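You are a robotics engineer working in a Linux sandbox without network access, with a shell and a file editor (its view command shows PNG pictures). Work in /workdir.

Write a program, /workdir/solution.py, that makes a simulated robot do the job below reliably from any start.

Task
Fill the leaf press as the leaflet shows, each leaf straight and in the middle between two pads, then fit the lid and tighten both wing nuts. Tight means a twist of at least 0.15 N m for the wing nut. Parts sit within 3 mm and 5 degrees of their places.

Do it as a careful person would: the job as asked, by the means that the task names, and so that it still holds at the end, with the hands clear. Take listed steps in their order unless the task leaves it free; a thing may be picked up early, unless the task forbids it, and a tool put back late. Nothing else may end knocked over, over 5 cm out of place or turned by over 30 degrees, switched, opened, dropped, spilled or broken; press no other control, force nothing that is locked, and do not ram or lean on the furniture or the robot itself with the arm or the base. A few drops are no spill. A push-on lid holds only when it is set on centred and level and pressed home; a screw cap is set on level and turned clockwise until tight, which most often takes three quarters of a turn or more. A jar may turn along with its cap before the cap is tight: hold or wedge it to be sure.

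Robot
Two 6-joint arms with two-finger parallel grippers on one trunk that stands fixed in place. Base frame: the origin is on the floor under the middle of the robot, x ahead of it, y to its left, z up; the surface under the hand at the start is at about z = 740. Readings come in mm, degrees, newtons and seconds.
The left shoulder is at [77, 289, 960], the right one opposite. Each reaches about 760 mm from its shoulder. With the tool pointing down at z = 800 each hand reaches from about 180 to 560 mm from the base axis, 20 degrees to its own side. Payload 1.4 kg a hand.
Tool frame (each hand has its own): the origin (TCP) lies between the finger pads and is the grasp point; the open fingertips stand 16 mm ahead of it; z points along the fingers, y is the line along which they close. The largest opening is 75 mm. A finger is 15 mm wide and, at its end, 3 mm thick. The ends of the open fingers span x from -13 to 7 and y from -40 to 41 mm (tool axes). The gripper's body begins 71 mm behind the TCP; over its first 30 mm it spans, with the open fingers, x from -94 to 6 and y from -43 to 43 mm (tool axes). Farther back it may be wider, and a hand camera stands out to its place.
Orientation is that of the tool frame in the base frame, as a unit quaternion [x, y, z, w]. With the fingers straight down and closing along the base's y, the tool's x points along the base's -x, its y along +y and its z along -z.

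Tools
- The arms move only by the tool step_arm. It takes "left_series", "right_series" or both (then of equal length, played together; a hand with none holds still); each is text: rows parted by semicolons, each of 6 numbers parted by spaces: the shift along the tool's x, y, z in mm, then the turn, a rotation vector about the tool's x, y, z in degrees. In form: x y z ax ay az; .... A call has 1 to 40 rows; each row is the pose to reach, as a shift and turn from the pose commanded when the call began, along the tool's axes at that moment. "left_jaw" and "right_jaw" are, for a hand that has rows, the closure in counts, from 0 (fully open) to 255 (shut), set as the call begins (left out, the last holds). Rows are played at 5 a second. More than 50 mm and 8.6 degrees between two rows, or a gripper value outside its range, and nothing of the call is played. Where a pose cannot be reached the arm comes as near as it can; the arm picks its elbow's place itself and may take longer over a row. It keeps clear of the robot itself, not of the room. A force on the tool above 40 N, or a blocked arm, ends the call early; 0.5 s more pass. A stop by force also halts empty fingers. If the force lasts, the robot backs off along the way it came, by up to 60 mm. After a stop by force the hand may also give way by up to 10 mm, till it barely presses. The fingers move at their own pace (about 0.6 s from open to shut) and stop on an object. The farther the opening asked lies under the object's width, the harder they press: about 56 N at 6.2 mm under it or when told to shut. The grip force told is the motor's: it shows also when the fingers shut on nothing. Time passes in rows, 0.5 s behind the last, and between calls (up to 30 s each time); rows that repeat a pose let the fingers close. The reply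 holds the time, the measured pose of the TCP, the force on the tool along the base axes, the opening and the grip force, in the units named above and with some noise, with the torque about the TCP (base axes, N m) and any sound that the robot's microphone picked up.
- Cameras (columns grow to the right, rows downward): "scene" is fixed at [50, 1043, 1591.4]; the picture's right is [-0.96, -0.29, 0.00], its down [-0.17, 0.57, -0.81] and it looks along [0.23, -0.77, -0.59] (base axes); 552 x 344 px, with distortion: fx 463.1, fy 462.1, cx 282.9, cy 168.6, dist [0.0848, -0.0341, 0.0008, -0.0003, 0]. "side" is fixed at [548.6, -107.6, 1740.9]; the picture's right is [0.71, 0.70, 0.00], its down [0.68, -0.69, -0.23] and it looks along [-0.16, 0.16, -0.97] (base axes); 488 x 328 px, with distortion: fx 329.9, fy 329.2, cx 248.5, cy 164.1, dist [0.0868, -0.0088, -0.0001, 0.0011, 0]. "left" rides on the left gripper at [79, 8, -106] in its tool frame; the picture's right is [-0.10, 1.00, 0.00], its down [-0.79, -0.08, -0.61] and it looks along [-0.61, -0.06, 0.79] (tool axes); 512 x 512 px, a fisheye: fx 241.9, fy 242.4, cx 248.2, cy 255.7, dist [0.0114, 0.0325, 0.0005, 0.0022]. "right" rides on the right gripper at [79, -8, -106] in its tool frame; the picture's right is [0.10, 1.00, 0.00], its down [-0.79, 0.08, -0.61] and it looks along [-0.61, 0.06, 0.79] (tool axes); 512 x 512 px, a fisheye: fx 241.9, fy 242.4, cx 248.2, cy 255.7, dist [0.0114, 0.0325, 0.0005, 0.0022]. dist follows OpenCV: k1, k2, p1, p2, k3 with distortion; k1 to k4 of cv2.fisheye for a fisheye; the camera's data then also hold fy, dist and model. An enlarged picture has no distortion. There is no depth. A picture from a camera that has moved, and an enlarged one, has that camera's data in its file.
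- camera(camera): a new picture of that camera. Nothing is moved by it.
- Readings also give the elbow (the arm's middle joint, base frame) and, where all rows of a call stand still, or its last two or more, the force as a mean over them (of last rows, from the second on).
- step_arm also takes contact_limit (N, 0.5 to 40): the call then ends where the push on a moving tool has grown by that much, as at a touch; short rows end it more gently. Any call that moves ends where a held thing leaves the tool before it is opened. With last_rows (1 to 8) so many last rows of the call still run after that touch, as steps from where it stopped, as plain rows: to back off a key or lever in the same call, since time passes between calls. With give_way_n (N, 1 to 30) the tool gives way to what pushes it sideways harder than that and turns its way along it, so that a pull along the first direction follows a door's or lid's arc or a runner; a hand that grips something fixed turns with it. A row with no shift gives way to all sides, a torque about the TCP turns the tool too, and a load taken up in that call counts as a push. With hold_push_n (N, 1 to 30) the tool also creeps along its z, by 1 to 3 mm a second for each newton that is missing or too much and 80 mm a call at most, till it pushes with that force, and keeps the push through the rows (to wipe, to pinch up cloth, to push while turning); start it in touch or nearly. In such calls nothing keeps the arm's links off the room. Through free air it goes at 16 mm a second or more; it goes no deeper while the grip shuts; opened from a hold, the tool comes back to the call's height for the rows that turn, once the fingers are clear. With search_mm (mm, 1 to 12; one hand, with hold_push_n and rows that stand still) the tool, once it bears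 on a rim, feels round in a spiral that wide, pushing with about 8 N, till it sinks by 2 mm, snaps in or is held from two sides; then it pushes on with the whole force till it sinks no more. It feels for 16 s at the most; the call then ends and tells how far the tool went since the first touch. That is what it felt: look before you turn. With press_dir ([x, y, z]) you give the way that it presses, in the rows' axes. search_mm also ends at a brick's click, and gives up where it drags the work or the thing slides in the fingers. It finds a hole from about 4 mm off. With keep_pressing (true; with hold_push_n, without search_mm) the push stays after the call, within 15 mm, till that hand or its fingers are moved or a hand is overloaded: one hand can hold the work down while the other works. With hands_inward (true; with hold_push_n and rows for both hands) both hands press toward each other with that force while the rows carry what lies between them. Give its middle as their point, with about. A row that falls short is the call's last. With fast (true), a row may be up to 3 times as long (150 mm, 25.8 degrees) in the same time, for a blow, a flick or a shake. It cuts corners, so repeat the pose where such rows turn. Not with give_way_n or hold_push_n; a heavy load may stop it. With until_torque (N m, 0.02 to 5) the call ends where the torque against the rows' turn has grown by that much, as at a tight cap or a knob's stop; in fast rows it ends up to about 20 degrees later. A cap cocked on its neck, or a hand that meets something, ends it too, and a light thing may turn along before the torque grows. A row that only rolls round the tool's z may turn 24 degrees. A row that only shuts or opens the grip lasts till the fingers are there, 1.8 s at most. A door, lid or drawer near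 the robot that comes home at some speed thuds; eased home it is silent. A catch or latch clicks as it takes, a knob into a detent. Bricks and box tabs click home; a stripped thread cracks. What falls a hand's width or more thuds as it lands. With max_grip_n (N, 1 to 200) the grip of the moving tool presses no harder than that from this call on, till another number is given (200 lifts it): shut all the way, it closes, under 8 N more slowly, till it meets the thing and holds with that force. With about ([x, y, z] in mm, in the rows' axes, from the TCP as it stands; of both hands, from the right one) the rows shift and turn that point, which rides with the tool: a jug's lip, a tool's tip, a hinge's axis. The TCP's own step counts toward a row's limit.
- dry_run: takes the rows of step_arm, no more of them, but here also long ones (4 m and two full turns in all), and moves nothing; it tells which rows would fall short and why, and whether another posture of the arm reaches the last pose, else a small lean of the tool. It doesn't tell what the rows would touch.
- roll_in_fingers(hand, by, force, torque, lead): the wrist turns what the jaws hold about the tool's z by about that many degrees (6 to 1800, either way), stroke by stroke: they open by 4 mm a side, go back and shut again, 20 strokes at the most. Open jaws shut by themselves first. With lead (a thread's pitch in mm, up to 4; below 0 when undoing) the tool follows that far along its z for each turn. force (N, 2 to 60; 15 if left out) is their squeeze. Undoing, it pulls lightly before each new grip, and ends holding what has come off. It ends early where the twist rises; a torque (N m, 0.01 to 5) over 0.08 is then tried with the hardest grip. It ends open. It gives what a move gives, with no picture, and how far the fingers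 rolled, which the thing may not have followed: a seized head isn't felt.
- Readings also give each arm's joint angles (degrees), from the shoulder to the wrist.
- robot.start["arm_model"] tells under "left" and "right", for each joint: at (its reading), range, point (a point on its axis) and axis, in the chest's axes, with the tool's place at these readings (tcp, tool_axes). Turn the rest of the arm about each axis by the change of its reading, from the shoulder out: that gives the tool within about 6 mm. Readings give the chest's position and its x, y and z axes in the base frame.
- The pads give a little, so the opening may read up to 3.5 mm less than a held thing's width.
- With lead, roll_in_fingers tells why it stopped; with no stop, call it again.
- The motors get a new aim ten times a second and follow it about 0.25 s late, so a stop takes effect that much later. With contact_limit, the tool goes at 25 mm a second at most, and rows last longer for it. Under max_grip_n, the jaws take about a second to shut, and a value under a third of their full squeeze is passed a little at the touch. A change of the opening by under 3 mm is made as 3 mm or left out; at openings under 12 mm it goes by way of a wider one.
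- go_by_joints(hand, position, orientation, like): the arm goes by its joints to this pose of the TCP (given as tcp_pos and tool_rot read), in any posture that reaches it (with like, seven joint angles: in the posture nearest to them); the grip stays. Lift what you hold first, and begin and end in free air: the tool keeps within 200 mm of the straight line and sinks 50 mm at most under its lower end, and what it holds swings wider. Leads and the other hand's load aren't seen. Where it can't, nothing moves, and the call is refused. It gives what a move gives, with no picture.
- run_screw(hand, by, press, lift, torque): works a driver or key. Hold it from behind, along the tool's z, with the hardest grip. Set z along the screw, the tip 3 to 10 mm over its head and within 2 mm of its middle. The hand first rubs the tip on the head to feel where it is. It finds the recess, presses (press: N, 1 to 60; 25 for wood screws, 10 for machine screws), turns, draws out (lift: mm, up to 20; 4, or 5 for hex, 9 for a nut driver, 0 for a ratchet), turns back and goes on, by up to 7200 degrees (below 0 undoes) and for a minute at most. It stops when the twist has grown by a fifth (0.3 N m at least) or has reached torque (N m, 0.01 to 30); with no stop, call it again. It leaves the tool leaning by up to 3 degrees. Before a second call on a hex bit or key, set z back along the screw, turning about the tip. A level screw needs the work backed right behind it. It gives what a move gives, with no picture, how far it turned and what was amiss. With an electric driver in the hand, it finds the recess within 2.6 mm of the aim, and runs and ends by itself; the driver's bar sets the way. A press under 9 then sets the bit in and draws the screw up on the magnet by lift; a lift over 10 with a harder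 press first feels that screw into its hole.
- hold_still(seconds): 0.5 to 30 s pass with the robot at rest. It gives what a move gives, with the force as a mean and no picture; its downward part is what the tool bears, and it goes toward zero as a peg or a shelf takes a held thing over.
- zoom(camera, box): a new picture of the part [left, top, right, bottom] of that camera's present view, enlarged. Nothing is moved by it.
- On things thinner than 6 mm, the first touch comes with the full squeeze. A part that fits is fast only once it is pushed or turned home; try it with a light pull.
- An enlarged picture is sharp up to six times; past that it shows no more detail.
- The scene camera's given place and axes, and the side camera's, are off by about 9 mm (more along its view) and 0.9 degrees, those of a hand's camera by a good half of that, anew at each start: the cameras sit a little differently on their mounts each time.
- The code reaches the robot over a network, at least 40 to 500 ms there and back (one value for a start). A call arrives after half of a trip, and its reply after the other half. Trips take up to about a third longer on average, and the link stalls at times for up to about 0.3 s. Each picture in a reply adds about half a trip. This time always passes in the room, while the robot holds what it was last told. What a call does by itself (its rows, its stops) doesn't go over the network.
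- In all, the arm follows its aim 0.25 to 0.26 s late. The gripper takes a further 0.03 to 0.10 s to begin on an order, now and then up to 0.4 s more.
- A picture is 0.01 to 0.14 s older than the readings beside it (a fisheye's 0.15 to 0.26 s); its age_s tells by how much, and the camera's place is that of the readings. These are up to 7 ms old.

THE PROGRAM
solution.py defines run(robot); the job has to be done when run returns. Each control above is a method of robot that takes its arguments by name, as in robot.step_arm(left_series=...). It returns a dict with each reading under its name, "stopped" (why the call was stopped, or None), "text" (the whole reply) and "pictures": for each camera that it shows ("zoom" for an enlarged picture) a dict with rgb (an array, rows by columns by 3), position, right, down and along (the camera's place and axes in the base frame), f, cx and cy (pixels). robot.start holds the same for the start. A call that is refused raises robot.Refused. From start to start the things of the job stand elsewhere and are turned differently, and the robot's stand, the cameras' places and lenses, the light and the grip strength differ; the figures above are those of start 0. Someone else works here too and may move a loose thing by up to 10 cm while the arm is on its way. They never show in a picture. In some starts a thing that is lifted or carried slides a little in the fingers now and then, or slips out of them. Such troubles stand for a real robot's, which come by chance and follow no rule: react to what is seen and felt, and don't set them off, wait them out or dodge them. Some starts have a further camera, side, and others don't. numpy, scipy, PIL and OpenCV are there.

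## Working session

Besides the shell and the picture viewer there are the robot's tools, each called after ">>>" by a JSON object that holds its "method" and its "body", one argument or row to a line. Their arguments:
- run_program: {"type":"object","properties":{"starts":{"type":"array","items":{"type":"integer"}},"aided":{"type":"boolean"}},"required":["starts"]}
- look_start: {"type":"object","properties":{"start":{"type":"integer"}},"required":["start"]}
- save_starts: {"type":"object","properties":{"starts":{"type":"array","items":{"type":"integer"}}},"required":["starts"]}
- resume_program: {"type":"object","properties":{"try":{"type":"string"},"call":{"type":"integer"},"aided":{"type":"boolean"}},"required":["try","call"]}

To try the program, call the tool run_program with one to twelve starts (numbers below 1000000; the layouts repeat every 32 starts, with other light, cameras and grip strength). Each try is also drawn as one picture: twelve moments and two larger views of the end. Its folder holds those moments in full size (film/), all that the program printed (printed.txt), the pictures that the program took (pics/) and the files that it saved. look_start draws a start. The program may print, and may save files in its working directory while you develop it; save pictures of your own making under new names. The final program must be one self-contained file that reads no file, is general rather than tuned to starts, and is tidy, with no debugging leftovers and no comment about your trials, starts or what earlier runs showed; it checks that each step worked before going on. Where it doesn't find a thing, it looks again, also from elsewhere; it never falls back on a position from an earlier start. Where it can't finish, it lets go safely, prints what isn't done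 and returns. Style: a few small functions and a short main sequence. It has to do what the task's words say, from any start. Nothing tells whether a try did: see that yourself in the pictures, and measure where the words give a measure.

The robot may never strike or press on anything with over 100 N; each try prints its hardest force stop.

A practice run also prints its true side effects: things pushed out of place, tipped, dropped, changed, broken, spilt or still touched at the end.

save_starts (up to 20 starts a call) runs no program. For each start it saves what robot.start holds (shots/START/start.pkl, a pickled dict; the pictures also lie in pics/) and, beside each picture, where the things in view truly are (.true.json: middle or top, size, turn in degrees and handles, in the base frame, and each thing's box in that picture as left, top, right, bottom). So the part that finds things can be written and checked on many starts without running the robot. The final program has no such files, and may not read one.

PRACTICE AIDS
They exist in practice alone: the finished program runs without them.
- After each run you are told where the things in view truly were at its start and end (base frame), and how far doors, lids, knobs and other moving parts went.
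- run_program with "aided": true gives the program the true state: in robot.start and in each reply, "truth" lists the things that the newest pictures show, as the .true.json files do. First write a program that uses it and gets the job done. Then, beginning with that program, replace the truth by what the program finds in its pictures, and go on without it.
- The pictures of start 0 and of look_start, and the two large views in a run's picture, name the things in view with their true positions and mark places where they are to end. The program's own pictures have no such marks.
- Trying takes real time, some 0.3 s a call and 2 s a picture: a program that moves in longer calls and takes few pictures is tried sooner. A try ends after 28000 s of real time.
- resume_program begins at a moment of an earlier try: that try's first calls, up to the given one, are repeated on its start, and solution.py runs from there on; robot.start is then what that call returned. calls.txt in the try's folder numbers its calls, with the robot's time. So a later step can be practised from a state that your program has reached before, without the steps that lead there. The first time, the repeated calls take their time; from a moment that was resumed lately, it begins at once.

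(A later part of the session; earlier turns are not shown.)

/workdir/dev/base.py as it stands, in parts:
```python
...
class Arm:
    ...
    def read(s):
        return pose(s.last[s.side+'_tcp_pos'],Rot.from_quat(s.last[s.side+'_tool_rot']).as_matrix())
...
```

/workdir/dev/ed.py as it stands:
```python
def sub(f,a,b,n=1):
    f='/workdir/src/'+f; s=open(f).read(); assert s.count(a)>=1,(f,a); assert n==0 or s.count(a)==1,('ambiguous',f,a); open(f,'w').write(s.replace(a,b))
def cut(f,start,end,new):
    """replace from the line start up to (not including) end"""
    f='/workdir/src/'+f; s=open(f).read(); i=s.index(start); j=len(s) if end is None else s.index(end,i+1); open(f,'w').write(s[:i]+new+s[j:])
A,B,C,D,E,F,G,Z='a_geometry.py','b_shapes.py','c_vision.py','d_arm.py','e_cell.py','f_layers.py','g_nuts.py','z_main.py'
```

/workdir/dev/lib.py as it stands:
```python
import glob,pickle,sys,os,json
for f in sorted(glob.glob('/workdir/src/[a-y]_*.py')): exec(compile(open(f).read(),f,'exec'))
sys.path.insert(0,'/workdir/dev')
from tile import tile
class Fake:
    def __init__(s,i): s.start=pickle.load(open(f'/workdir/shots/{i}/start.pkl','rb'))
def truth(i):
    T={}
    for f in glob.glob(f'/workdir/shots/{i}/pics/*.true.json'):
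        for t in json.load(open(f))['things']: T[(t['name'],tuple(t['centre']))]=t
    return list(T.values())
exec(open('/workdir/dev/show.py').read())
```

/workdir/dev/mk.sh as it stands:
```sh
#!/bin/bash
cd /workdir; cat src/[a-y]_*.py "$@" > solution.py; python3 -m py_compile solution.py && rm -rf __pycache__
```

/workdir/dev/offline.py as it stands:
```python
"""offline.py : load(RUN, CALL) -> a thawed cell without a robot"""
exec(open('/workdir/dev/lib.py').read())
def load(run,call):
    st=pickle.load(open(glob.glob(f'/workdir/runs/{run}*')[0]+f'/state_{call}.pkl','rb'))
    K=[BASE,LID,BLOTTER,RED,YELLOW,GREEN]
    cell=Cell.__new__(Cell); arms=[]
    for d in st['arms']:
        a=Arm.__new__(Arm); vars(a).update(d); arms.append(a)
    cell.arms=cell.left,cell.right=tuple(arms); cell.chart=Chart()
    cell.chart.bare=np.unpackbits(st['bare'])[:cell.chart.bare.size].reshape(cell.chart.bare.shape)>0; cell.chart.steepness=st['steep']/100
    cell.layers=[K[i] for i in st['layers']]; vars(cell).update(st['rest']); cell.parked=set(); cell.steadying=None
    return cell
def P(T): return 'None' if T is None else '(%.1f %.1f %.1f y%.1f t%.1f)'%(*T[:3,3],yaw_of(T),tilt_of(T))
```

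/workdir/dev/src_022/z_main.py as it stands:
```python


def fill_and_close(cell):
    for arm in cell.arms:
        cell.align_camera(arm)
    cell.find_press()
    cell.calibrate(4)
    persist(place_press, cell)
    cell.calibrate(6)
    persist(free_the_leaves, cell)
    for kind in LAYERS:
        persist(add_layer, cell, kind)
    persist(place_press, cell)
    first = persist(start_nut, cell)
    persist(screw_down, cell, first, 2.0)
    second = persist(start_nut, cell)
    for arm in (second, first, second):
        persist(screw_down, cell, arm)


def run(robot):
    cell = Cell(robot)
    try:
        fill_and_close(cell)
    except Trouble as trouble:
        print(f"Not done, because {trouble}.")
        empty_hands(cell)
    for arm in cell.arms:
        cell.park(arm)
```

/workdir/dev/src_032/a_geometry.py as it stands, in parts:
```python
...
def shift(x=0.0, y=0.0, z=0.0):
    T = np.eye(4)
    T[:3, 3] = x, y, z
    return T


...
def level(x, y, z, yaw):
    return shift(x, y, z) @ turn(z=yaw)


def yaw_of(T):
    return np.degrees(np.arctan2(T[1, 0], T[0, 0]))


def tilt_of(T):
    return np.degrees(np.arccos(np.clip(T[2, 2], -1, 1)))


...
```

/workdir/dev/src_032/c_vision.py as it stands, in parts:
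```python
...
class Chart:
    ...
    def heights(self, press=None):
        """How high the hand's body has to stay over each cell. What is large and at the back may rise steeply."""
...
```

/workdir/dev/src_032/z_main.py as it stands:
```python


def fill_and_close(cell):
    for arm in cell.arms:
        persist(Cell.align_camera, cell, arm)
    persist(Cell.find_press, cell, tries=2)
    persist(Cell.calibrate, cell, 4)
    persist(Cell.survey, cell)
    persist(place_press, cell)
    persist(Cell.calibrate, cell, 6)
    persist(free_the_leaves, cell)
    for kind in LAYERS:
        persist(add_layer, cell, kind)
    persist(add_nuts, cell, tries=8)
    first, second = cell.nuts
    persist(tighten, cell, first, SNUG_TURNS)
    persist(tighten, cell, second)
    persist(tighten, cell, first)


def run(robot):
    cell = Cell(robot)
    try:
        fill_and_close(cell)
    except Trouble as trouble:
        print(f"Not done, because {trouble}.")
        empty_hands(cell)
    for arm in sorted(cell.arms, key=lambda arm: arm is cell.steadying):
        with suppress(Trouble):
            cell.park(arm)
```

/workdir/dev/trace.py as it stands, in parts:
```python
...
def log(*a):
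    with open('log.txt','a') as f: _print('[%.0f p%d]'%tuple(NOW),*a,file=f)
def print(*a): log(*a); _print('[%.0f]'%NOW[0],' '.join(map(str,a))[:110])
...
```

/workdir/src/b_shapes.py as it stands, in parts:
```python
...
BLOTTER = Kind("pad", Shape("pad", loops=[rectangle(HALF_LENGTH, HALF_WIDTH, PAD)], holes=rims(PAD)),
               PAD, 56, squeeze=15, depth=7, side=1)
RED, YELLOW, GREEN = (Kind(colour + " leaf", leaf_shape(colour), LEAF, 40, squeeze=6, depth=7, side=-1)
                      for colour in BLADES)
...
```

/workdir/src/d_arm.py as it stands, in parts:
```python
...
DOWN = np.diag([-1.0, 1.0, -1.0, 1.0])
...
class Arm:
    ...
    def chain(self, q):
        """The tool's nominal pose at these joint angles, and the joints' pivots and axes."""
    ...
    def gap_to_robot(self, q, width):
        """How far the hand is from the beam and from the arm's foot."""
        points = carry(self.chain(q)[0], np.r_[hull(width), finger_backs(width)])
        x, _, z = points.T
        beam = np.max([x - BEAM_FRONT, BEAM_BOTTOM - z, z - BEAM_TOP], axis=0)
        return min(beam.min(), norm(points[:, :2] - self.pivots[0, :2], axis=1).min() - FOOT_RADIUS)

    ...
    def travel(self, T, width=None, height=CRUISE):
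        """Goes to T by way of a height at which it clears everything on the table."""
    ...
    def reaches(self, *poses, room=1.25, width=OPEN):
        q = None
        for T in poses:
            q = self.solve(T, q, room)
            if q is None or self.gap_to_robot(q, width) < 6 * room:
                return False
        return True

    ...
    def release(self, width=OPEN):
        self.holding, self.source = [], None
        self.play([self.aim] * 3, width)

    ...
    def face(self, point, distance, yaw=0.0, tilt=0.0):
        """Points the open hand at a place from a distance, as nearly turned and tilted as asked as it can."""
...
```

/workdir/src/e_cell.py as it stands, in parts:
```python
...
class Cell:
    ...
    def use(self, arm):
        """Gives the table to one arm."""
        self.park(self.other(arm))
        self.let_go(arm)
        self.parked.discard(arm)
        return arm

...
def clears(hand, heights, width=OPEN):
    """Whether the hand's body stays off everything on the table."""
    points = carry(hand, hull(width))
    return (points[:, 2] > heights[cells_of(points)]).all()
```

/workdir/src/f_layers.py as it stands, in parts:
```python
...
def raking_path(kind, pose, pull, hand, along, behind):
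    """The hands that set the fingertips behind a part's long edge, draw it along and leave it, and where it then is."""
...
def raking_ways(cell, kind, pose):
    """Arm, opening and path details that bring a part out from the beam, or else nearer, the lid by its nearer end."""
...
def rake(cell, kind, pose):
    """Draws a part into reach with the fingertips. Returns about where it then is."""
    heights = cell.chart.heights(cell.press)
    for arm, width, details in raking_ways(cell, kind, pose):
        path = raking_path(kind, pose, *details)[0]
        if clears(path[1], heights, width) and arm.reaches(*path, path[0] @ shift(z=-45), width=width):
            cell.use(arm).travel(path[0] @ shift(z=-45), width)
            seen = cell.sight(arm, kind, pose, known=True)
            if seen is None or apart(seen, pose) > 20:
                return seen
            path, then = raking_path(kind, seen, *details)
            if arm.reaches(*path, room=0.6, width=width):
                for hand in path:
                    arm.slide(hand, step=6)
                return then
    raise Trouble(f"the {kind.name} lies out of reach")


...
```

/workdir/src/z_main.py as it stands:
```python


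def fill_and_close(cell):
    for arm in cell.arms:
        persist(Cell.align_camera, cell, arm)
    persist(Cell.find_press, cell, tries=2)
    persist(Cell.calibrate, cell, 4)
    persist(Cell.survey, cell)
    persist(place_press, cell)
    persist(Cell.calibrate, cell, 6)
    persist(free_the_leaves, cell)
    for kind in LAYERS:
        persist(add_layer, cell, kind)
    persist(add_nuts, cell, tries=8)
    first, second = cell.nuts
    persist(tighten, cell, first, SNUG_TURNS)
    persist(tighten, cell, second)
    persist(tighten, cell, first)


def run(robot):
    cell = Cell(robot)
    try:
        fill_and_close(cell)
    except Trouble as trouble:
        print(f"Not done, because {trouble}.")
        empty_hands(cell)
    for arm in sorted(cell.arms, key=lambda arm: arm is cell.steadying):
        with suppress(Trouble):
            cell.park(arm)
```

```bash
cd /workdir; for s in 9 19 21 4; do echo == $s; grep -E "\] X (plan|trouble)|TROUBLE|STOP|land|seat|rake|Trying|travel|check_nut|plan_move" runs/037_start$s/log.txt | cut -c1-200; done
```

```text
== 9
[123 p29] plan_move press base (387.9 217.5 742.0 y144.1 t0.0) left at0 tilt0 -> (290.0 120.0 742.0 y70.0 t0.0)
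[214 p47] plan_move pad (231.2 396.4 752.8 y-86.8 t0.0) NONE
[214 p47] X plan False
[214 p47] plan_move pad (231.2 396.4 752.8 y-86.8 t0.0) NONE
[222 p47] TROUBLE in travel : the left arm was stopped: the arm fell short
[222 p47] X trouble the left arm was stopped: the arm fell short
[229 p48] plan_move green leaf (229.0 -40.7 753.5 y-88.9 t0.0) NONE
[229 p48] X plan False
[248 p49] rake green leaf (229.0 -40.7 753.5 y-88.9 t0.0) -> (272.6 -40.5 757.9 y-89.6 t0.0)
[258 p51] plan_move green leaf (274.4 -38.9 753.1 y-89.0 t0.0) right at-3 tilt-10 -> (287.6 122.3 753.6 y-109.9 t0.0)
[258 p51] X plan True
[344 p65] land left from 822.0 got 817.2 lateral [ 0.5 -0.9] F[-0.1  0.7 -0.8]
[358 p65] land left from 820.7 got 815.0 lateral [ 0.1 -0.5] F[ 2.1 -0.5 -0.8]
[358 p65] seat_nut left at [ 1.6 -0.3 -0.5]
[358 p66] X seated [('press', [276.0, 127.0, 769.0], 70.0), ('blott', [219.0, 402.0, 754.0], -86.0), ('red o', [305.0, -34.0, 753.0], -89.0), ('blott', [304.0, 407.0, 754.0], -86.0), ('green', [266.0,
[370 p68] check_nut left 66.0 OK
[402 p76] plan_move press base (287.5 121.0 742.6 y68.9 t0.0) left at0 tilt0 -> (290.0 120.0 742.0 y70.0 t0.0)
[504 p98] land left from 822.3 got 818.3 lateral [ 0.1 -0.9] F[-0.1  0.7 -0.6]
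[519 p98] land left from 821.8 got 816.0 lateral [-0.1 -0.5] F[-0.7  0.9 -1. ]
[519 p98] seat_nut left at [ 1.9 -0.4 -1.1]
[519 p99] X seated [('press', [279.0, 125.0, 769.0], 71.0), ('blott', [219.0, 402.0, 754.0], -86.0), ('red o', [305.0, -34.0, 753.0], -89.0), ('blott', [304.0, 407.0, 754.0], -86.0), ('green', [266.0,
[530 p101] check_nut left -66.0 OK
== 19
[149 p33] plan_move press base (328.3 132.0 742.2 y96.8 t0.0) left at0 tilt0 -> (290.0 130.0 742.0 y70.0 t0.0)
[235 p49] plan_move pad (209.5 392.7 753.2 y-84.7 t0.0) NONE
[235 p49] X plan False
[235 p49] plan_move pad (209.5 392.7 753.2 y-84.7 t0.0) NONE
[242 p49] TROUBLE in travel : the left arm was stopped: the arm fell short
[242 p49] X trouble the left arm was stopped: the arm fell short
[249 p52] plan_move green leaf (208.9 -43.4 754.0 y-91.8 t0.0) NONE
[249 p52] X plan False
[256 p52] TROUBLE in travel : the right arm was stopped: the arm fell short
[256 p52] X trouble the right arm was stopped: the arm fell short
[311 p63] land left from 822.6 got 817.3 lateral [0.8 0.1] F[-1.  -0.4 -1.3]
[325 p63] land left from 820.8 got 815.2 lateral [-0.2 -0.6] F[-0.9  0.7  0.5]
[325 p63] seat_nut left at [ 0.9 -0.5 -0.1]
[325 p64] X seated [('press', [307.0, 129.0, 769.0], 70.0), ('blott', [228.0, 391.0, 754.0], -86.0), ('red o', [308.0, -47.0, 753.0], -92.0), ('blott', [313.0, 397.0, 754.0], -86.0), ('green', [223.0,
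[337 p66] check_nut left 66.0 OK
[367 p74] plan_move press base (291.3 129.0 742.2 y68.5 t0.0) left at0 tilt0 -> (280.0 120.0 742.0 y70.0 t0.0)
[443 p90] land left from 822.0 got 817.5 lateral [ 0.5 -2.3] F[ 1.7 -0.7 -0.4]
[457 p90] land left from 820.9 got 815.6 lateral [-0.3  0.5] F[-0.5  1.4 -1.5]
[457 p90] seat_nut left at [ 1.4  0.6 -1.2]
[457 p91] X seated [('press', [294.0, 121.0, 769.0], 70.0), ('blott', [228.0, 391.0, 754.0], -86.0), ('red o', [308.0, -47.0, 753.0], -92.0), ('blott', [313.0, 397.0, 754.0], -86.0), ('green', [223.0,
[469 p93] check_nut left -66.0 OK
== 21
[106 p29] plan_move press base (309.9 100.7 742.2 y21.1 t0.0) right at0 tilt0 -> (290.0 70.0 742.0 y80.0 t0.0)
[186 p45] plan_move pad (217.5 334.3 753.4 y-81.9 t0.0) NONE
[186 p45] X plan False
[186 p45] plan_move pad (217.5 334.3 753.4 y-81.9 t0.0) NONE
[193 p45] TROUBLE in travel : the left arm was stopped: the arm fell short
[193 p45] X trouble the left arm was stopped: the arm fell short
[199 p46] plan_move green leaf (225.3 -130.8 753.9 y-82.6 t0.0) NONE
[199 p46] X plan False
[213 p47] rake green leaf (225.3 -130.8 753.9 y-82.6 t0.0) -> (269.2 -124.9 752.6 y-82.8 t0.0)
[219 p49] plan_move green leaf (268.7 -124.1 753.4 y-79.3 t0.0) right at-6 tilt0 -> (290.6 67.2 753.8 y79.3 t0.0)
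[219 p49] X plan True
[371 p63] land right from 823.6 got 818.0 lateral [-1.  -0.8] F[ 0.2 -0.6 -1.1]
[384 p63] land right from 821.5 got 815.8 lateral [0.7 0.6] F[-0.5  0.   1. ]
[384 p63] seat_nut right at [1.8 0.5 0.2]
[384 p64] X seated [('press', [293.0, 66.0, 769.0], 79.0), ('blott', [222.0, 331.0, 754.0], -82.0), ('red o', [313.0, -120.0, 753.0], -83.0), ('blott', [307.0, 343.0, 754.0], -82.0), ('green', [272.0,
[415 p70] check_nut right -66.0 OK
[446 p78] plan_move press base (329.8 51.8 742.3 y47.2 t0.0) right at0 tilt0 -> (310.0 60.0 742.0 y80.0 t0.0)
[633 p97] land left from 821.1 got 815.9 lateral [ 0.6 -0.5] F[ 0.5 -0.1 -0.7]
[647 p97] land left from 819.3 got 813.3 lateral [-0.1 -1.1] F[ 0.4 -0.1 -0.6]
[647 p97] seat_nut left at [ 1.  -1.1 -0. ]
[647 p98] X seated [('press', [313.0, 58.0, 769.0], 80.0), ('blott', [222.0, 331.0, 754.0], -82.0), ('red o', [313.0, -120.0, 753.0], -83.0), ('blott', [307.0, 343.0, 754.0], -82.0), ('green', [272.0,
[658 p100] check_nut left 66.0 OK
== 4
[143 p31] plan_move press base (462.1 -40.7 742.0 y37.4 t0.0) left at0 tilt0 -> (370.0 -10.0 742.0 y80.0 t0.0)
[293 p54] land left from 819.8 got 814.1 lateral [-0.   0.6] F[ 0.9 -0.6  0.6]
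[310 p54] land left from 817.5 got 811.5 lateral [ 0.1 -1. ] F[-1.6  0.7 -0.2]
[310 p54] seat_nut left at [ 1.  -0.9  0.5]
[310 p55] X seated [('press', [376.0, -15.0, 769.0], -102.0), ('wing ', [389.0, 50.0, 806.0], 53.0), ('wing ', [628.0, -50.0, 750.0], -59.0), ('pad r', [503.0, 202.0, 746.0], -86.0), ('leaf ', [503.0,
[323 p57] check_nut left 66.0 OK
[415 p68] land right from 823.6 got 818.1 lateral [ 0.4 -1.2] F[-0.5 -0.5 -1.3]
[428 p68] land right from 821.6 got 816.1 lateral [-1.   0.4] F[ 0.5  0.7 -0.5]
[428 p68] seat_nut right at [ 0.1  0.3 -0.1]
[428 p69] X seated [('press', [371.0, -13.0, 769.0], -107.0), ('wing ', [391.0, 50.0, 806.0], -130.0), ('wing ', [352.0, -76.0, 806.0], 130.0), ('leaf ', [503.0, -207.0, 746.0], -90.0), ('pad r', [503
[441 p71] check_nut right -66.0 OK
```

```bash
cd /workdir && for s in 9 19 21; do grep -n -iE "short|reach|clear" runs/037_start$s/calls.txt | cut -c1-400 | head; done; head -c 1500 runs/037_start9/calls.txt; ls runs/037_start9
```

```text
1 3.3 s step_arm
2 5.7 s step_arm
3 6.0 s zoom
4 8.1 s step_arm
5 8.4 s zoom
6 12.7 s step_arm
7 15.9 s step_arm
8 16.2 s zoom
9 18.3 s step_arm
10 18.6 s zoom
11 22.9 s step_arm
12 26.2 s step_arm
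13 26.5 s camera
14 27.6 s zoom
15 30.0 s step_arm
16 30.2 s zoom
17 34.0 s step_arm
18 34.3 s zoom
19 39.0 s step_arm
20 39.3 s zoom
21 42.2 s step_arm
22 42.5 s zoom
23 45.2 s step_arm
24 51.2 s step_arm
25 51.5 s zoom
26 54.2 s step_arm
27 54.5 s zoom
28 55.7 s step_arm
29 59.3 s step_arm
30 59.6 s zoom
31 60.8 s step_arm
32 62.2 s step_arm
33 62.5 s zoom
34 63.6 s step_arm
35 69.4 s step_arm
36 71.4 s step_arm
37 71.7 s camera
38 73.9 s step_arm
39 74.2 s camera
40 77.2 s step_arm
41 77.4 s camera
42 79.6 s step_arm
43 79.9 s camera
44 83.7 s step_arm
45 87.1 s step_arm
46 87.3 s camera
47 89.5 s step_arm
48 89.8 s camera
49 92.4 s step_arm
50 92.7 s camera
51 95.1 s step_arm
52 97.1 s step_arm
53 97.3 s camera
54 99.5 s step_arm
55 99.8 s camera
56 102.8 s step_arm
57 103.1 s camera
58 105.3 s step_arm
59 105.6 s camera
60 109.4 s step_arm
61 112.7 s step_arm
62 113.0 s camera
63 115.2 s step_arm
64 115.5 s camera
65 118.1 s step_arm
66 118.3 s camera
67 120.8 s step_arm
68 123.3 s step_arm
69 123.6 s zoom
70 128.0 s step_arm
71 128.2 s zoom
72 131.6 s step_arm
73 134.0 s step_arm
74 135.2 s step_arm
75 138.6 s step_arm
76 140.1 s step_arm
77 141.7 s step_arm
78 143.7 s step_arm
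79 144.9 s step_arm
80 148.0 s step_arm
81 148.3 s zoom
82 150.1 s step_arm
83 150.4 s zoom
84 154.calls.txt
film
film.png
fits.pkl
log.txt
pics
printed.txt
solution.py
state_10.pkl
state_109.pkl
state_14.pkl
state_279.pkl
state_33.pkl
state_5.pkl
state_50.pkl
state_81.pkl
```

```bash
cd /workdir && for s in 9 19 21; do grep "DONE calibrate" runs/037_start$s/log.txt | tail -1; done; cat > /tmp/t.py <<'E'
exec(open('/workdir/dev/offline.py').read())
import re
for s,kind,pose in ((9,BLOTTER,level(231.2,396.4,752.8,-86.8)),(19,BLOTTER,level(209.5,392.7,753.2,-84.7)),(19,GREEN,level(208.9,-43.4,754,-91.8)),(21,BLOTTER,level(217.5,334.3,753.4,-81.9)),(21,GREEN,level(225.3,-130.8,753.9,-82.6))):
    call=re.findall(r'DONE calibrate  call (\d+)',open(f'/workdir/runs/037_start{s}/log.txt').read())[-1]
    c=load(f'037_start{s}',call); heights=c.chart.heights(c.press)
    for arm,width,det in raking_ways(c,kind,pose):
        path=raking_path(kind,pose,*det)[0]
        if clears(path[1],heights,width) and arm.reaches(*path,path[0]@shift(z=-45),width=width): break
    print(s,kind.name,arm.side,det[3],tilt_of(det[1]@DOWN),yaw_of(det[1]@DOWN))
    out=[]
    arm.run=lambda ps,w=None,arm=arm: (out.extend(ps),setattr(arm,'aim',ps[-1] if ps else arm.aim),setattr(arm,'q',arm.aim))
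    arm.face(pose[:3,3],130); out.clear(); print('  face',arm.q.round(),P(arm.pose))
    arm.travel(path[0]@shift(z=-45),0)
    for q in out: print('   ',q.round(),arm.chain(q)[0][:3,3].round(),'gap0 %.0f gap75 %.0f'%(arm.gap_to_robot(q,0),arm.gap_to_robot(q,75)))
E
python3 /tmp/t.py
```

```text
[205 p45] persist == DONE calibrate  call 109 cpu 10
[227 p47] persist == DONE calibrate  call 119 cpu 10
[182 p43] persist == DONE calibrate  call 107 cpu 8
9 pad left 14 25.000000000000004 90.0
  face [-29.  -1. 129.  56.  92.  -5.] (231.4 396.0 882.8 y-150.8 t180.0)
    [-28.  -1. 130.  57.  92. -11.] [210. 398. 882.] gap0 10 gap75 10
    [-27.   0. 130.  57.  93. -16.] [206. 399. 881.] gap0 14 gap75 14
    [-26.   1. 130.  58.  93. -22.] [203. 400. 879.] gap0 22 gap75 22
    [-26.   1. 130.  59.  93. -28.] [200. 401. 878.] gap0 26 gap75 25
    [-25.   2. 130.  59.  94. -34.] [198. 402. 876.] gap0 24 gap75 18
    [-24.   3. 130.  60.  94. -40.] [197. 403. 875.] gap0 21 gap75 11
    [-23.   4. 131.  60.  94. -46.] [195. 404. 873.] gap0 20 gap75 6
    [-22.   4. 131.  61.  94. -52.] [195. 405. 871.] gap0 19 gap75 1
    [-21.   5. 131.  61.  95. -58.] [195. 406. 869.] gap0 18 gap75 0
    [-20.   6. 131.  62.  95. -63.] [195. 406. 868.] gap0 18 gap75 -0
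    [-19.   6. 131.  63.  95. -69.] [195. 406. 865.] gap0 19 gap75 -1
    [-18.   7. 131.  63.  95. -75.] [196. 406. 863.] gap0 20 gap75 -3
    [-17.   8. 132.  64.  96. -81.] [197. 405. 861.] gap0 21 gap75 -4
    [-16.   9. 132.  64.  96. -87.] [198. 404. 858.] gap0 22 gap75 -4
    [-16.   9. 132.  65.  96. -93.] [199. 403. 855.] gap0 23 gap75 -5
    [-15.  10. 132.  65.  97. -99.] [200. 401. 853.] gap0 25 gap75 -7
    [ -14.   11.  132.   66.   97. -104.] [201. 398. 850.] gap0 26 gap75 -7
    [ -14.   12.  133.   64.   97. -104.] [201. 398. 842.] gap0 26 gap75 -7
    [ -14.   15.  135.   59.   97. -104.] [202. 398. 822.] gap0 26 gap75 -7
    [ -14.   15.  135.   59.   97. -104.] [202. 398. 822.] gap0 26 gap75 -7
19 pad left 14 25.000000000000004 90.0
  face [-31.   5. 124.  56.  90.  -3.] (225.1 401.9 881.9 y-148.3 t172.0)
    [-30.   5. 125.  56.  91.  -9.] [232. 409. 877.] gap0 34 gap75 34
    [-29.   5. 125.  56.  91. -14.] [228. 408. 875.] gap0 34 gap75 34
    [-28.   5. 126.  56.  91. -20.] [224. 407. 873.] gap0 37 gap75 37
    [-27.   5. 127.  57.  91. -26.] [220. 407. 871.] gap0 43 gap75 43
    [-26.   5. 128.  57.  92. -32.] [217. 407. 870.] gap0 43 gap75 39
    [-25.   5. 128.  57.  92. -38.] [214. 407. 868.] gap0 40 gap75 32
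    [-24.   5. 129.  57.  92. -43.] [212. 407. 866.] gap0 37 gap75 25
    [-23.   6. 130.  57.  92. -49.] [210. 407. 863.] gap0 35 gap75 19
    [-22.   6. 131.  57.  93. -55.] [209. 407. 861.] gap0 33 gap75 13
    [-21.   6. 131.  58.  93. -61.] [208. 406. 859.] gap0 32 gap75 9
    [-20.   6. 132.  58.  93. -67.] [207. 405. 857.] gap0 31 gap75 5
    [-19.   6. 133.  58.  93. -72.] [206. 405. 854.] gap0 31 gap75 2
    [-18.   6. 134.  58.  94. -78.] [206. 403. 852.] gap0 31 gap75 -0
    [-17.   6. 135.  58.  94. -84.] [206. 402. 849.] gap0 31 gap75 -2
    [-16.   6. 135.  59.  94. -90.] [206. 399. 847.] gap0 31 gap75 -3
    [-15.   6. 136.  59.  94. -96.] [206. 397. 844.] gap0 32 gap75 -3
    [ -14.    6.  137.   59.   95. -101.] [206. 394. 841.] gap0 32 gap75 -3
    [ -14.    7.  138.   57.   95. -101.] [206. 394. 834.] gap0 32 gap75 -2
    [ -14.   11.  139.   51.   95. -101.] [207. 394. 814.] gap0 33 gap75 -2
    [ -14.   11.  139.   51.   95. -101.] [207. 394. 814.] gap0 33 gap75 -2
19 green leaf right 14 25.000000000000004 -90.0
  face [ 60.  18. 105.  53.  91.   1.] (208.6 -43.2 884.0 y-120.0 t180.0)
    [ 60.  21. 104.  54.  87.  -5.] [214. -29. 877.] gap0 38 gap75 9
    [ 59.  23. 103.  56.  84. -11.] [212. -30. 870.] gap0 37 gap75 5
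    [ 58.  25. 102.  57.  80. -17.] [210. -31. 862.] gap0 36 gap75 2
    [ 57.  27. 101.  58.  77. -23.] [208. -31. 855.] gap0 35 gap75 -1
    [ 56.  30. 100.  59.  73. -29.] [206. -30. 848.] gap0 32 gap75 -3
    [ 56.  32.  99.  60.  70. -35.] [204. -30. 841.] gap0 29 gap75 -5
    [ 56.  33. 100.  58.  70. -35.] [204. -30. 833.] gap0 29 gap75 -5
    [ 56.  35. 101.  55.  70. -35.] [204. -29. 812.] gap0 29 gap75 -5
    [ 56.  35. 101.  55.  70. -35.] [204. -29. 812.] gap0 29 gap75 -5
21 pad left 14 35.0 90.0
  face [-12.   2. 127.  58.  90.   2.] (235.1 338.5 882.1 y-167.6 t172.0)
    [-11.   3. 127.  59.  90.  -4.] [232. 337. 880.] gap0 17 gap75 17
    [-11.   5. 127.  60.  89. -10.] [228. 337. 878.] gap0 16 gap75 16
    [-10.   6. 127.  61.  89. -16.] [224. 337. 876.] gap0 20 gap75 20
    [ -9.   7. 127.  61.  89. -22.] [221. 338. 874.] gap0 27 gap75 27
    [ -8.   8. 127.  62.  88. -28.] [218. 338. 871.] gap0 37 gap75 31
    [ -7.   9. 127.  63.  88. -34.] [216. 339. 869.] gap0 39 gap75 24
    [ -6.  10. 127.  64.  88. -40.] [214. 339. 867.] gap0 37 gap75 18
    [ -6.  12. 127.  65.  88. -46.] [212. 339. 864.] gap0 35 gap75 13
    [ -5.  13. 127.  65.  87. -52.] [211. 339. 862.] gap0 33 gap75 9
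    [ -4.  14. 127.  66.  87. -58.] [210. 338. 859.] gap0 32 gap75 6
    [ -3.  15. 127.  67.  87. -63.] [209. 337. 856.] gap0 31 gap75 3
    [ -2.  16. 127.  68.  86. -69.] [208. 336. 853.] gap0 30 gap75 1
    [ -1.  17. 127.  68.  86. -75.] [207. 334. 849.] gap0 30 gap75 -0
    [ -0.  18. 127.  69.  86. -81.] [207. 332. 846.] gap0 29 gap75 -1
    [ -0.  20. 128.  66.  86. -81.] [207. 332. 834.] gap0 29 gap75 -1
    [ -0.  24. 129.  62.  86. -81.] [207. 332. 814.] gap0 29 gap75 -1
    [ -0.  24. 129.  62.  86. -81.] [207. 332. 814.] gap0 29 gap75 -1
21 green leaf right 14 25.000000000000004 90.0
  face [ 46.   6. 120.  53.  89.  -1.] (225.1 -130.6 883.9 y-134.3 t180.0)
    [ 45.   7. 121.  53.  89.   5.] [ 222. -129.  881.] gap0 46 gap75 24
    [ 44.   7. 121.  54.  88.  11.] [ 217. -130.  879.] gap0 43 gap75 23
    [ 43.   8. 121.  54.  88.  17.] [ 213. -130.  877.] gap0 40 gap75 24
    [ 42.   8. 121.  55.  87.  23.] [ 210. -130.  875.] gap0 37 gap75 25
    [ 41.   9. 122.  55.  87.  29.] [ 207. -129.  873.] gap0 34 gap75 26
    [ 40.   9. 122.  56.  86.  35.] [ 204. -128.  872.] gap0 31 gap75 28
    [ 40.  10. 122.  56.  85.  42.] [ 203. -128.  870.] gap0 29 gap75 27
    [ 39.  10. 123.  57.  85.  48.] [ 201. -127.  868.] gap0 27 gap75 21
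    [ 38.  11. 123.  57.  84.  54.] [ 201. -126.  867.] gap0 26 gap75 15
    [ 37.  11. 123.  58.  84.  60.] [ 200. -125.  865.] gap0 25 gap75 11
    [ 36.  12. 123.  58.  83.  66.] [ 201. -124.  863.] gap0 25 gap75 7
    [ 35.  12. 124.  59.  83.  72.] [ 201. -124.  861.] gap0 26 gap75 4
    [ 34.  13. 124.  59.  82.  78.] [ 203. -124.  859.] gap0 27 gap75 1
    [ 33.  13. 124.  60.  82.  84.] [ 204. -124.  856.] gap0 28 gap75 0
    [ 33.  14. 124.  60.  81.  91.] [ 206. -125.  854.] gap0 30 gap75 -0
    [ 32.  14. 125.  61.  81.  97.] [ 208. -126.  851.] gap0 32 gap75 0
    [ 31.  15. 125.  62.  80. 103.] [ 210. -127.  849.] gap0 35 gap75 2
    [ 30.  15. 125.  62.  79. 109.] [ 212. -130.  846.] gap0 37 gap75 4
    [ 30.  17. 126.  60.  79. 109.] [ 213. -130.  837.] gap0 37 gap75 4
    [ 30.  20. 128.  55.  79. 109.] [ 213. -130.  817.] gap0 37 gap75 4
    [ 30.  20. 128.  55.  79. 109.] [ 213. -130.  817.] gap0 37 gap75 4
```

```bash
cd /workdir && grep -c "plan_move press base" runs/032*/log.txt; grep -A3 -E "turn_about .* -184" runs/032*/log.txt | grep -E "sight_press|184" | cut -c1-150 | head -40; grep -B6 -E "turn_about .* -184" runs/032*/log.txt | grep -E "sight_press" | cut -c1-120
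```

```text
runs/032_start24/log.txt:1
runs/032_start29/log.txt:0
runs/032_start34/log.txt:0
runs/032_start35/log.txt:1
runs/032_start37/log.txt:1
runs/032_start44/log.txt:1
runs/032_start45/log.txt:1
runs/032_start49/log.txt:1
runs/032_start24/log.txt:[1125 p154] turn_about left -184 yaw-119 F[-0.8  0.4  3.5] M[-0.09 -0.01  0.02] w14.0
runs/032_start24/log.txt-[1132 p155] sight_press left (321.8 97.6 742.0 y89.8 t0.0) top(322.7 98.7 744.1 y89.6 t0.9) s1.00 bolts 0.70 tip1.00 off[ 0.8
runs/032_start29/log.txt:[778 p142] turn_about left -184 yaw-123 F[ 2.3 -0.3  2.3] M[ 0.02 -0.02  0.03] w13.9
runs/032_start29/log.txt-[784 p143] sight_press left (406.9 19.6 742.0 y72.8 t0.0) top(406.9 20.4 744.0 y72.6 t0.6) s1.00 bolts 0.70 tip1.00 off[ 0.5 
runs/032_start29/log.txt-[790 p145] sight_press left (407.8 19.3 742.0 y72.5 t0.0) top(407.0 19.7 742.7 y72.6 t0.8) s1.00 bolts 0.62 tip1.00 off[-0.2 
runs/032_start29/log.txt:[998 p165] turn_about left -184 yaw-122 F[ 0.1 -0.6  1.1] M[0.   0.14 0.04] w13.9
runs/032_start29/log.txt-[1003 p166] sight_press left (405.3 19.9 742.0 y72.9 t0.0) top(405.9 20.7 744.0 y72.8 t0.5) s1.00 bolts 0.70 tip1.00 off[ 0.5
runs/032_start29/log.txt:[1279 p199] turn_about left -184 yaw-138 F[-1.9  3.1  1.9] M[-0.01  0.01  0.02] w13.9
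runs/032_start29/log.txt-[1285 p200] sight_press left (408.8 20.7 742.0 y73.1 t0.0) top(407.8 20.7 744.3 y73.1 t1.1) s0.96 post0.00
runs/032_start34/log.txt:[840 p130] turn_about left -184 yaw-133 F[0.3 0.6 3. ] M[0.03 0.03 0.  ] w13.9
runs/032_start34/log.txt-[845 p131] sight_press left (377.6 -23.1 742.0 y106.8 t0.0) top(378.8 -22.8 744.3 y106.8 t1.5) s0.97 bolts 0.00 tip0.00 off[ 
runs/032_start34/log.txt-[852 p133] sight_press left (378.1 -23.7 742.0 y106.6 t0.0) top(377.2 -23.0 743.7 y106.8 t0.5) s0.99 bolts 0.60 tip1.00 off[0
runs/032_start35/log.txt:[863 p162] turn_about left -184 yaw-145 F[-0.1  0.   2.5] M[-0.05  0.01  0.02] w13.9
runs/032_start35/log.txt-[868 p163] sight_press left (313.2 -109.2 742.0 y90.1 t0.0) top(315.4 -109.1 745.4 y90.1 t2.6) s0.74 bolts 0.00 tip0.00 off[ 
runs/032_start35/log.txt:[964 p175] turn_about right -184 yaw-66 F[-0.6  0.1  5. ] M[-0.02  0.02  0.04] w13.9
runs/032_start35/log.txt-[970 p176] sight_press right (314.7 -108.3 742.0 y90.1 t0.0) top(314.1 -109.5 743.2 y90.1 t1.6) s0.97 post0.00
runs/032_start35/log.txt:[1006 p182] turn_about left -184 yaw-147 F[ 0.   1.1 -1.9] M[-0.01 -0.01  0.07] w13.9
runs/032_start35/log.txt-[1011 p184] sight_upright_nut left (315.4 -43.7 798.1 y-145.7 t0.0) off [ 0.1 -0.9 -2. ] s0.33
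runs/032_start35/log.txt:[1207 p206] turn_about right -184 yaw-67 F[ 0.7  0.5 -1. ] M[ 0.07 -0.06  0.04] w13.9
runs/032_start37/log.txt:[818 p148] turn_about left -184 yaw-122 F[-0.6 -1.3  3.7] M[0.04 0.11 0.01] w13.9
runs/032_start37/log.txt-[824 p149] sight_press left (330.1 79.3 742.0 y89.8 t0.0) top(331.0 79.7 742.7 y89.7 t0.8) s1.00 bolts 0.75 tip1.00 off[ 0.  
runs/032_start37/log.txt:[944 p160] turn_about left -184 yaw-139 F[-0.3  0.1  3.9] M[-0.08 -0.04  0.04] w14.0
runs/032_start37/log.txt-[950 p161] sight_press left (332.4 78.3 742.0 y90.4 t0.0) top(332.3 77.9 745.3 y90.4 t0.5) s0.98 post0.00
runs/032_start44/log.txt:[782 p150] turn_about left -184 yaw-126 F[0.5 0.5 2.5] M[-0.03  0.06  0.03] w14.0
runs/032_start44/log.txt-[786 p151] sight_press left (286.7 79.3 742.0 y89.6 t0.0) top(288.0 80.0 743.6 y88.9 t0.4) s1.00 bolts 0.70 tip1.00 off[-0.3 
runs/032_start44/log.txt:[858 p162] turn_about left -184 yaw-143 F[-1.   0.7  3.7] M[-0.09 -0.08  0.02] w14.0
runs/032_start44/log.txt-[863 p163] sight_press left (288.2 77.5 742.0 y88.6 t0.0) top(288.4 77.8 744.9 y88.6 t0.5) s0.97 post0.00
runs/032_start45/log.txt:[771 p148] turn_about left -184 yaw-116 F[1.6 1.2 1.5] M[0.01 0.13 0.01] w14.1
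runs/032_start45/log.txt-[776 p149] sight_press left (312.6 121.5 742.0 y91.0 t0.0) top(314.0 121.4 742.6 y90.2 t1.8) s0.98 bolts 0.65 tip1.00 off[-0.
runs/032_start45/log.txt:[852 p159] turn_about left -184 yaw-135 F[-2.2  1.7  4.4] M[-0.05 -0.12  0.02] w14.1
runs/032_start45/log.txt-[857 p160] sight_press left (314.7 120.7 742.0 y91.0 t0.0) top(315.2 120.3 744.8 y91.0 t0.8) s0.96 post0.00
runs/032_start49/log.txt:[893 p154] turn_about left -184 yaw-127 F[-0.3 -0.4  2.6] M[-0.04 -0.04  0.05] w14.0
runs/032_start49/log.txt-[899 p155] sight_press left (372.9 14.4 742.0 y90.1 t0.0) top(373.9 14.7 743.1 y89.7 t1.7) s0.98 bolts 0.62 tip1.00 off[-0.1 
runs/032_start49/log.txt:[1076 p182] turn_about left -184 yaw-139 F[ 1.8 -2.6  0.7] M[-0.03 -0.06  0.03] w14.0
runs/032_start49/log.txt-[1081 p183] sight_press left (374.6 13.1 742.0 y89.6 t0.0) top(376.5 12.5 745.9 y89.6 t2.3) s0.97 post0.00
runs/032_start49/log.txt-[1081 p184] sight_upright_nut left (375.7 -52.5 800.9 y41.6 t0.0) off [1.5 0.3 4.7] s1.00
runs/032_start49/log.txt-[1081 p184] check_nut left -66.0 OK
runs/032_start24/log.txt-[1105 p153] sight_press left (321.9 98.5 741.4 y90.3 t0.0) top(320.9 99.0 742.1 y90.2 t0.6) s1.
runs/032_start29/log.txt-[760 p141] sight_press left (400.9 20.7 742.0 y72.9 t0.0) top(404.7 19.9 743.1 y72.5 t0.2) s1.0
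runs/032_start29/log.txt-[980 p164] sight_press left (404.6 19.8 742.0 y72.3 t0.0) top(404.8 19.9 742.8 y72.3 t0.2) s1.0
runs/032_start29/log.txt-[1264 p198] sight_press left (406.1 19.7 742.0 y72.8 t0.0) top(406.6 19.3 743.3 y72.8 t0.7) s1.
runs/032_start34/log.txt-[825 p129] sight_press left (376.4 -24.3 741.9 y106.6 t0.0) top(375.4 -23.6 743.2 y106.6 t0.8) 
runs/032_start35/log.txt-[841 p161] sight_press left (314.1 -111.3 742.2 y90.2 t0.0) top(313.4 -109.4 745.4 y90.0 t0.5) 
runs/032_start35/log.txt-[942 p174] sight_press right (315.0 -110.8 742.0 y90.0 t0.0) top(315.1 -111.8 745.7 y90.0 t1.2)
runs/032_start37/log.txt-[793 p147] sight_press left (328.4 79.6 740.7 y90.1 t0.0) top(327.7 80.3 740.2 y89.8 t1.1) s1.0
runs/032_start37/log.txt-[926 p159] sight_press left (330.8 77.1 742.0 y89.3 t0.0) top(330.6 76.3 743.9 y89.3 t1.0) s0.9
runs/032_start44/log.txt-[767 p149] sight_press left (287.1 80.9 741.3 y89.8 t0.0) top(286.6 81.2 742.3 y89.7 t0.5) s0.9
runs/032_start44/log.txt-[838 p161] sight_press left (288.5 79.5 742.0 y88.8 t0.0) top(287.7 78.8 743.1 y88.8 t1.2) s0.9
runs/032_start45/log.txt-[751 p147] sight_press left (311.1 121.5 741.1 y91.1 t0.0) top(310.2 122.1 742.4 y91.0 t0.8) s0
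runs/032_start45/log.txt-[836 p158] sight_press left (312.9 120.1 742.0 y90.4 t0.0) top(312.5 119.6 741.8 y90.4 t1.4) s0
runs/032_start49/log.txt-[880 p153] sight_press left (371.0 14.7 740.7 y90.1 t0.0) top(372.1 15.7 741.1 y90.5 t2.5) s0.9
runs/032_start49/log.txt-[1053 p181] sight_press left (374.2 12.1 742.0 y89.4 t0.0) top(374.6 11.4 744.0 y89.4 t1.0) s0.
```

```bash
cd /workdir
cat > /tmp/e1.py <<'E'
exec(open('/workdir/dev/ed.py').read())
sub(F,'''            cell.use(arm).travel(path[0] @ shift(z=-45), width)
''','''            cell.use(arm).release(width)
            arm.travel(path[0] @ shift(z=-45))
''')
E
python3 /tmp/e1.py; dev/mk.sh dev/trace.py src/z_main.py; rm -rf dev/src_038; cp -r src dev/src_038
```

```text
(no output)
```

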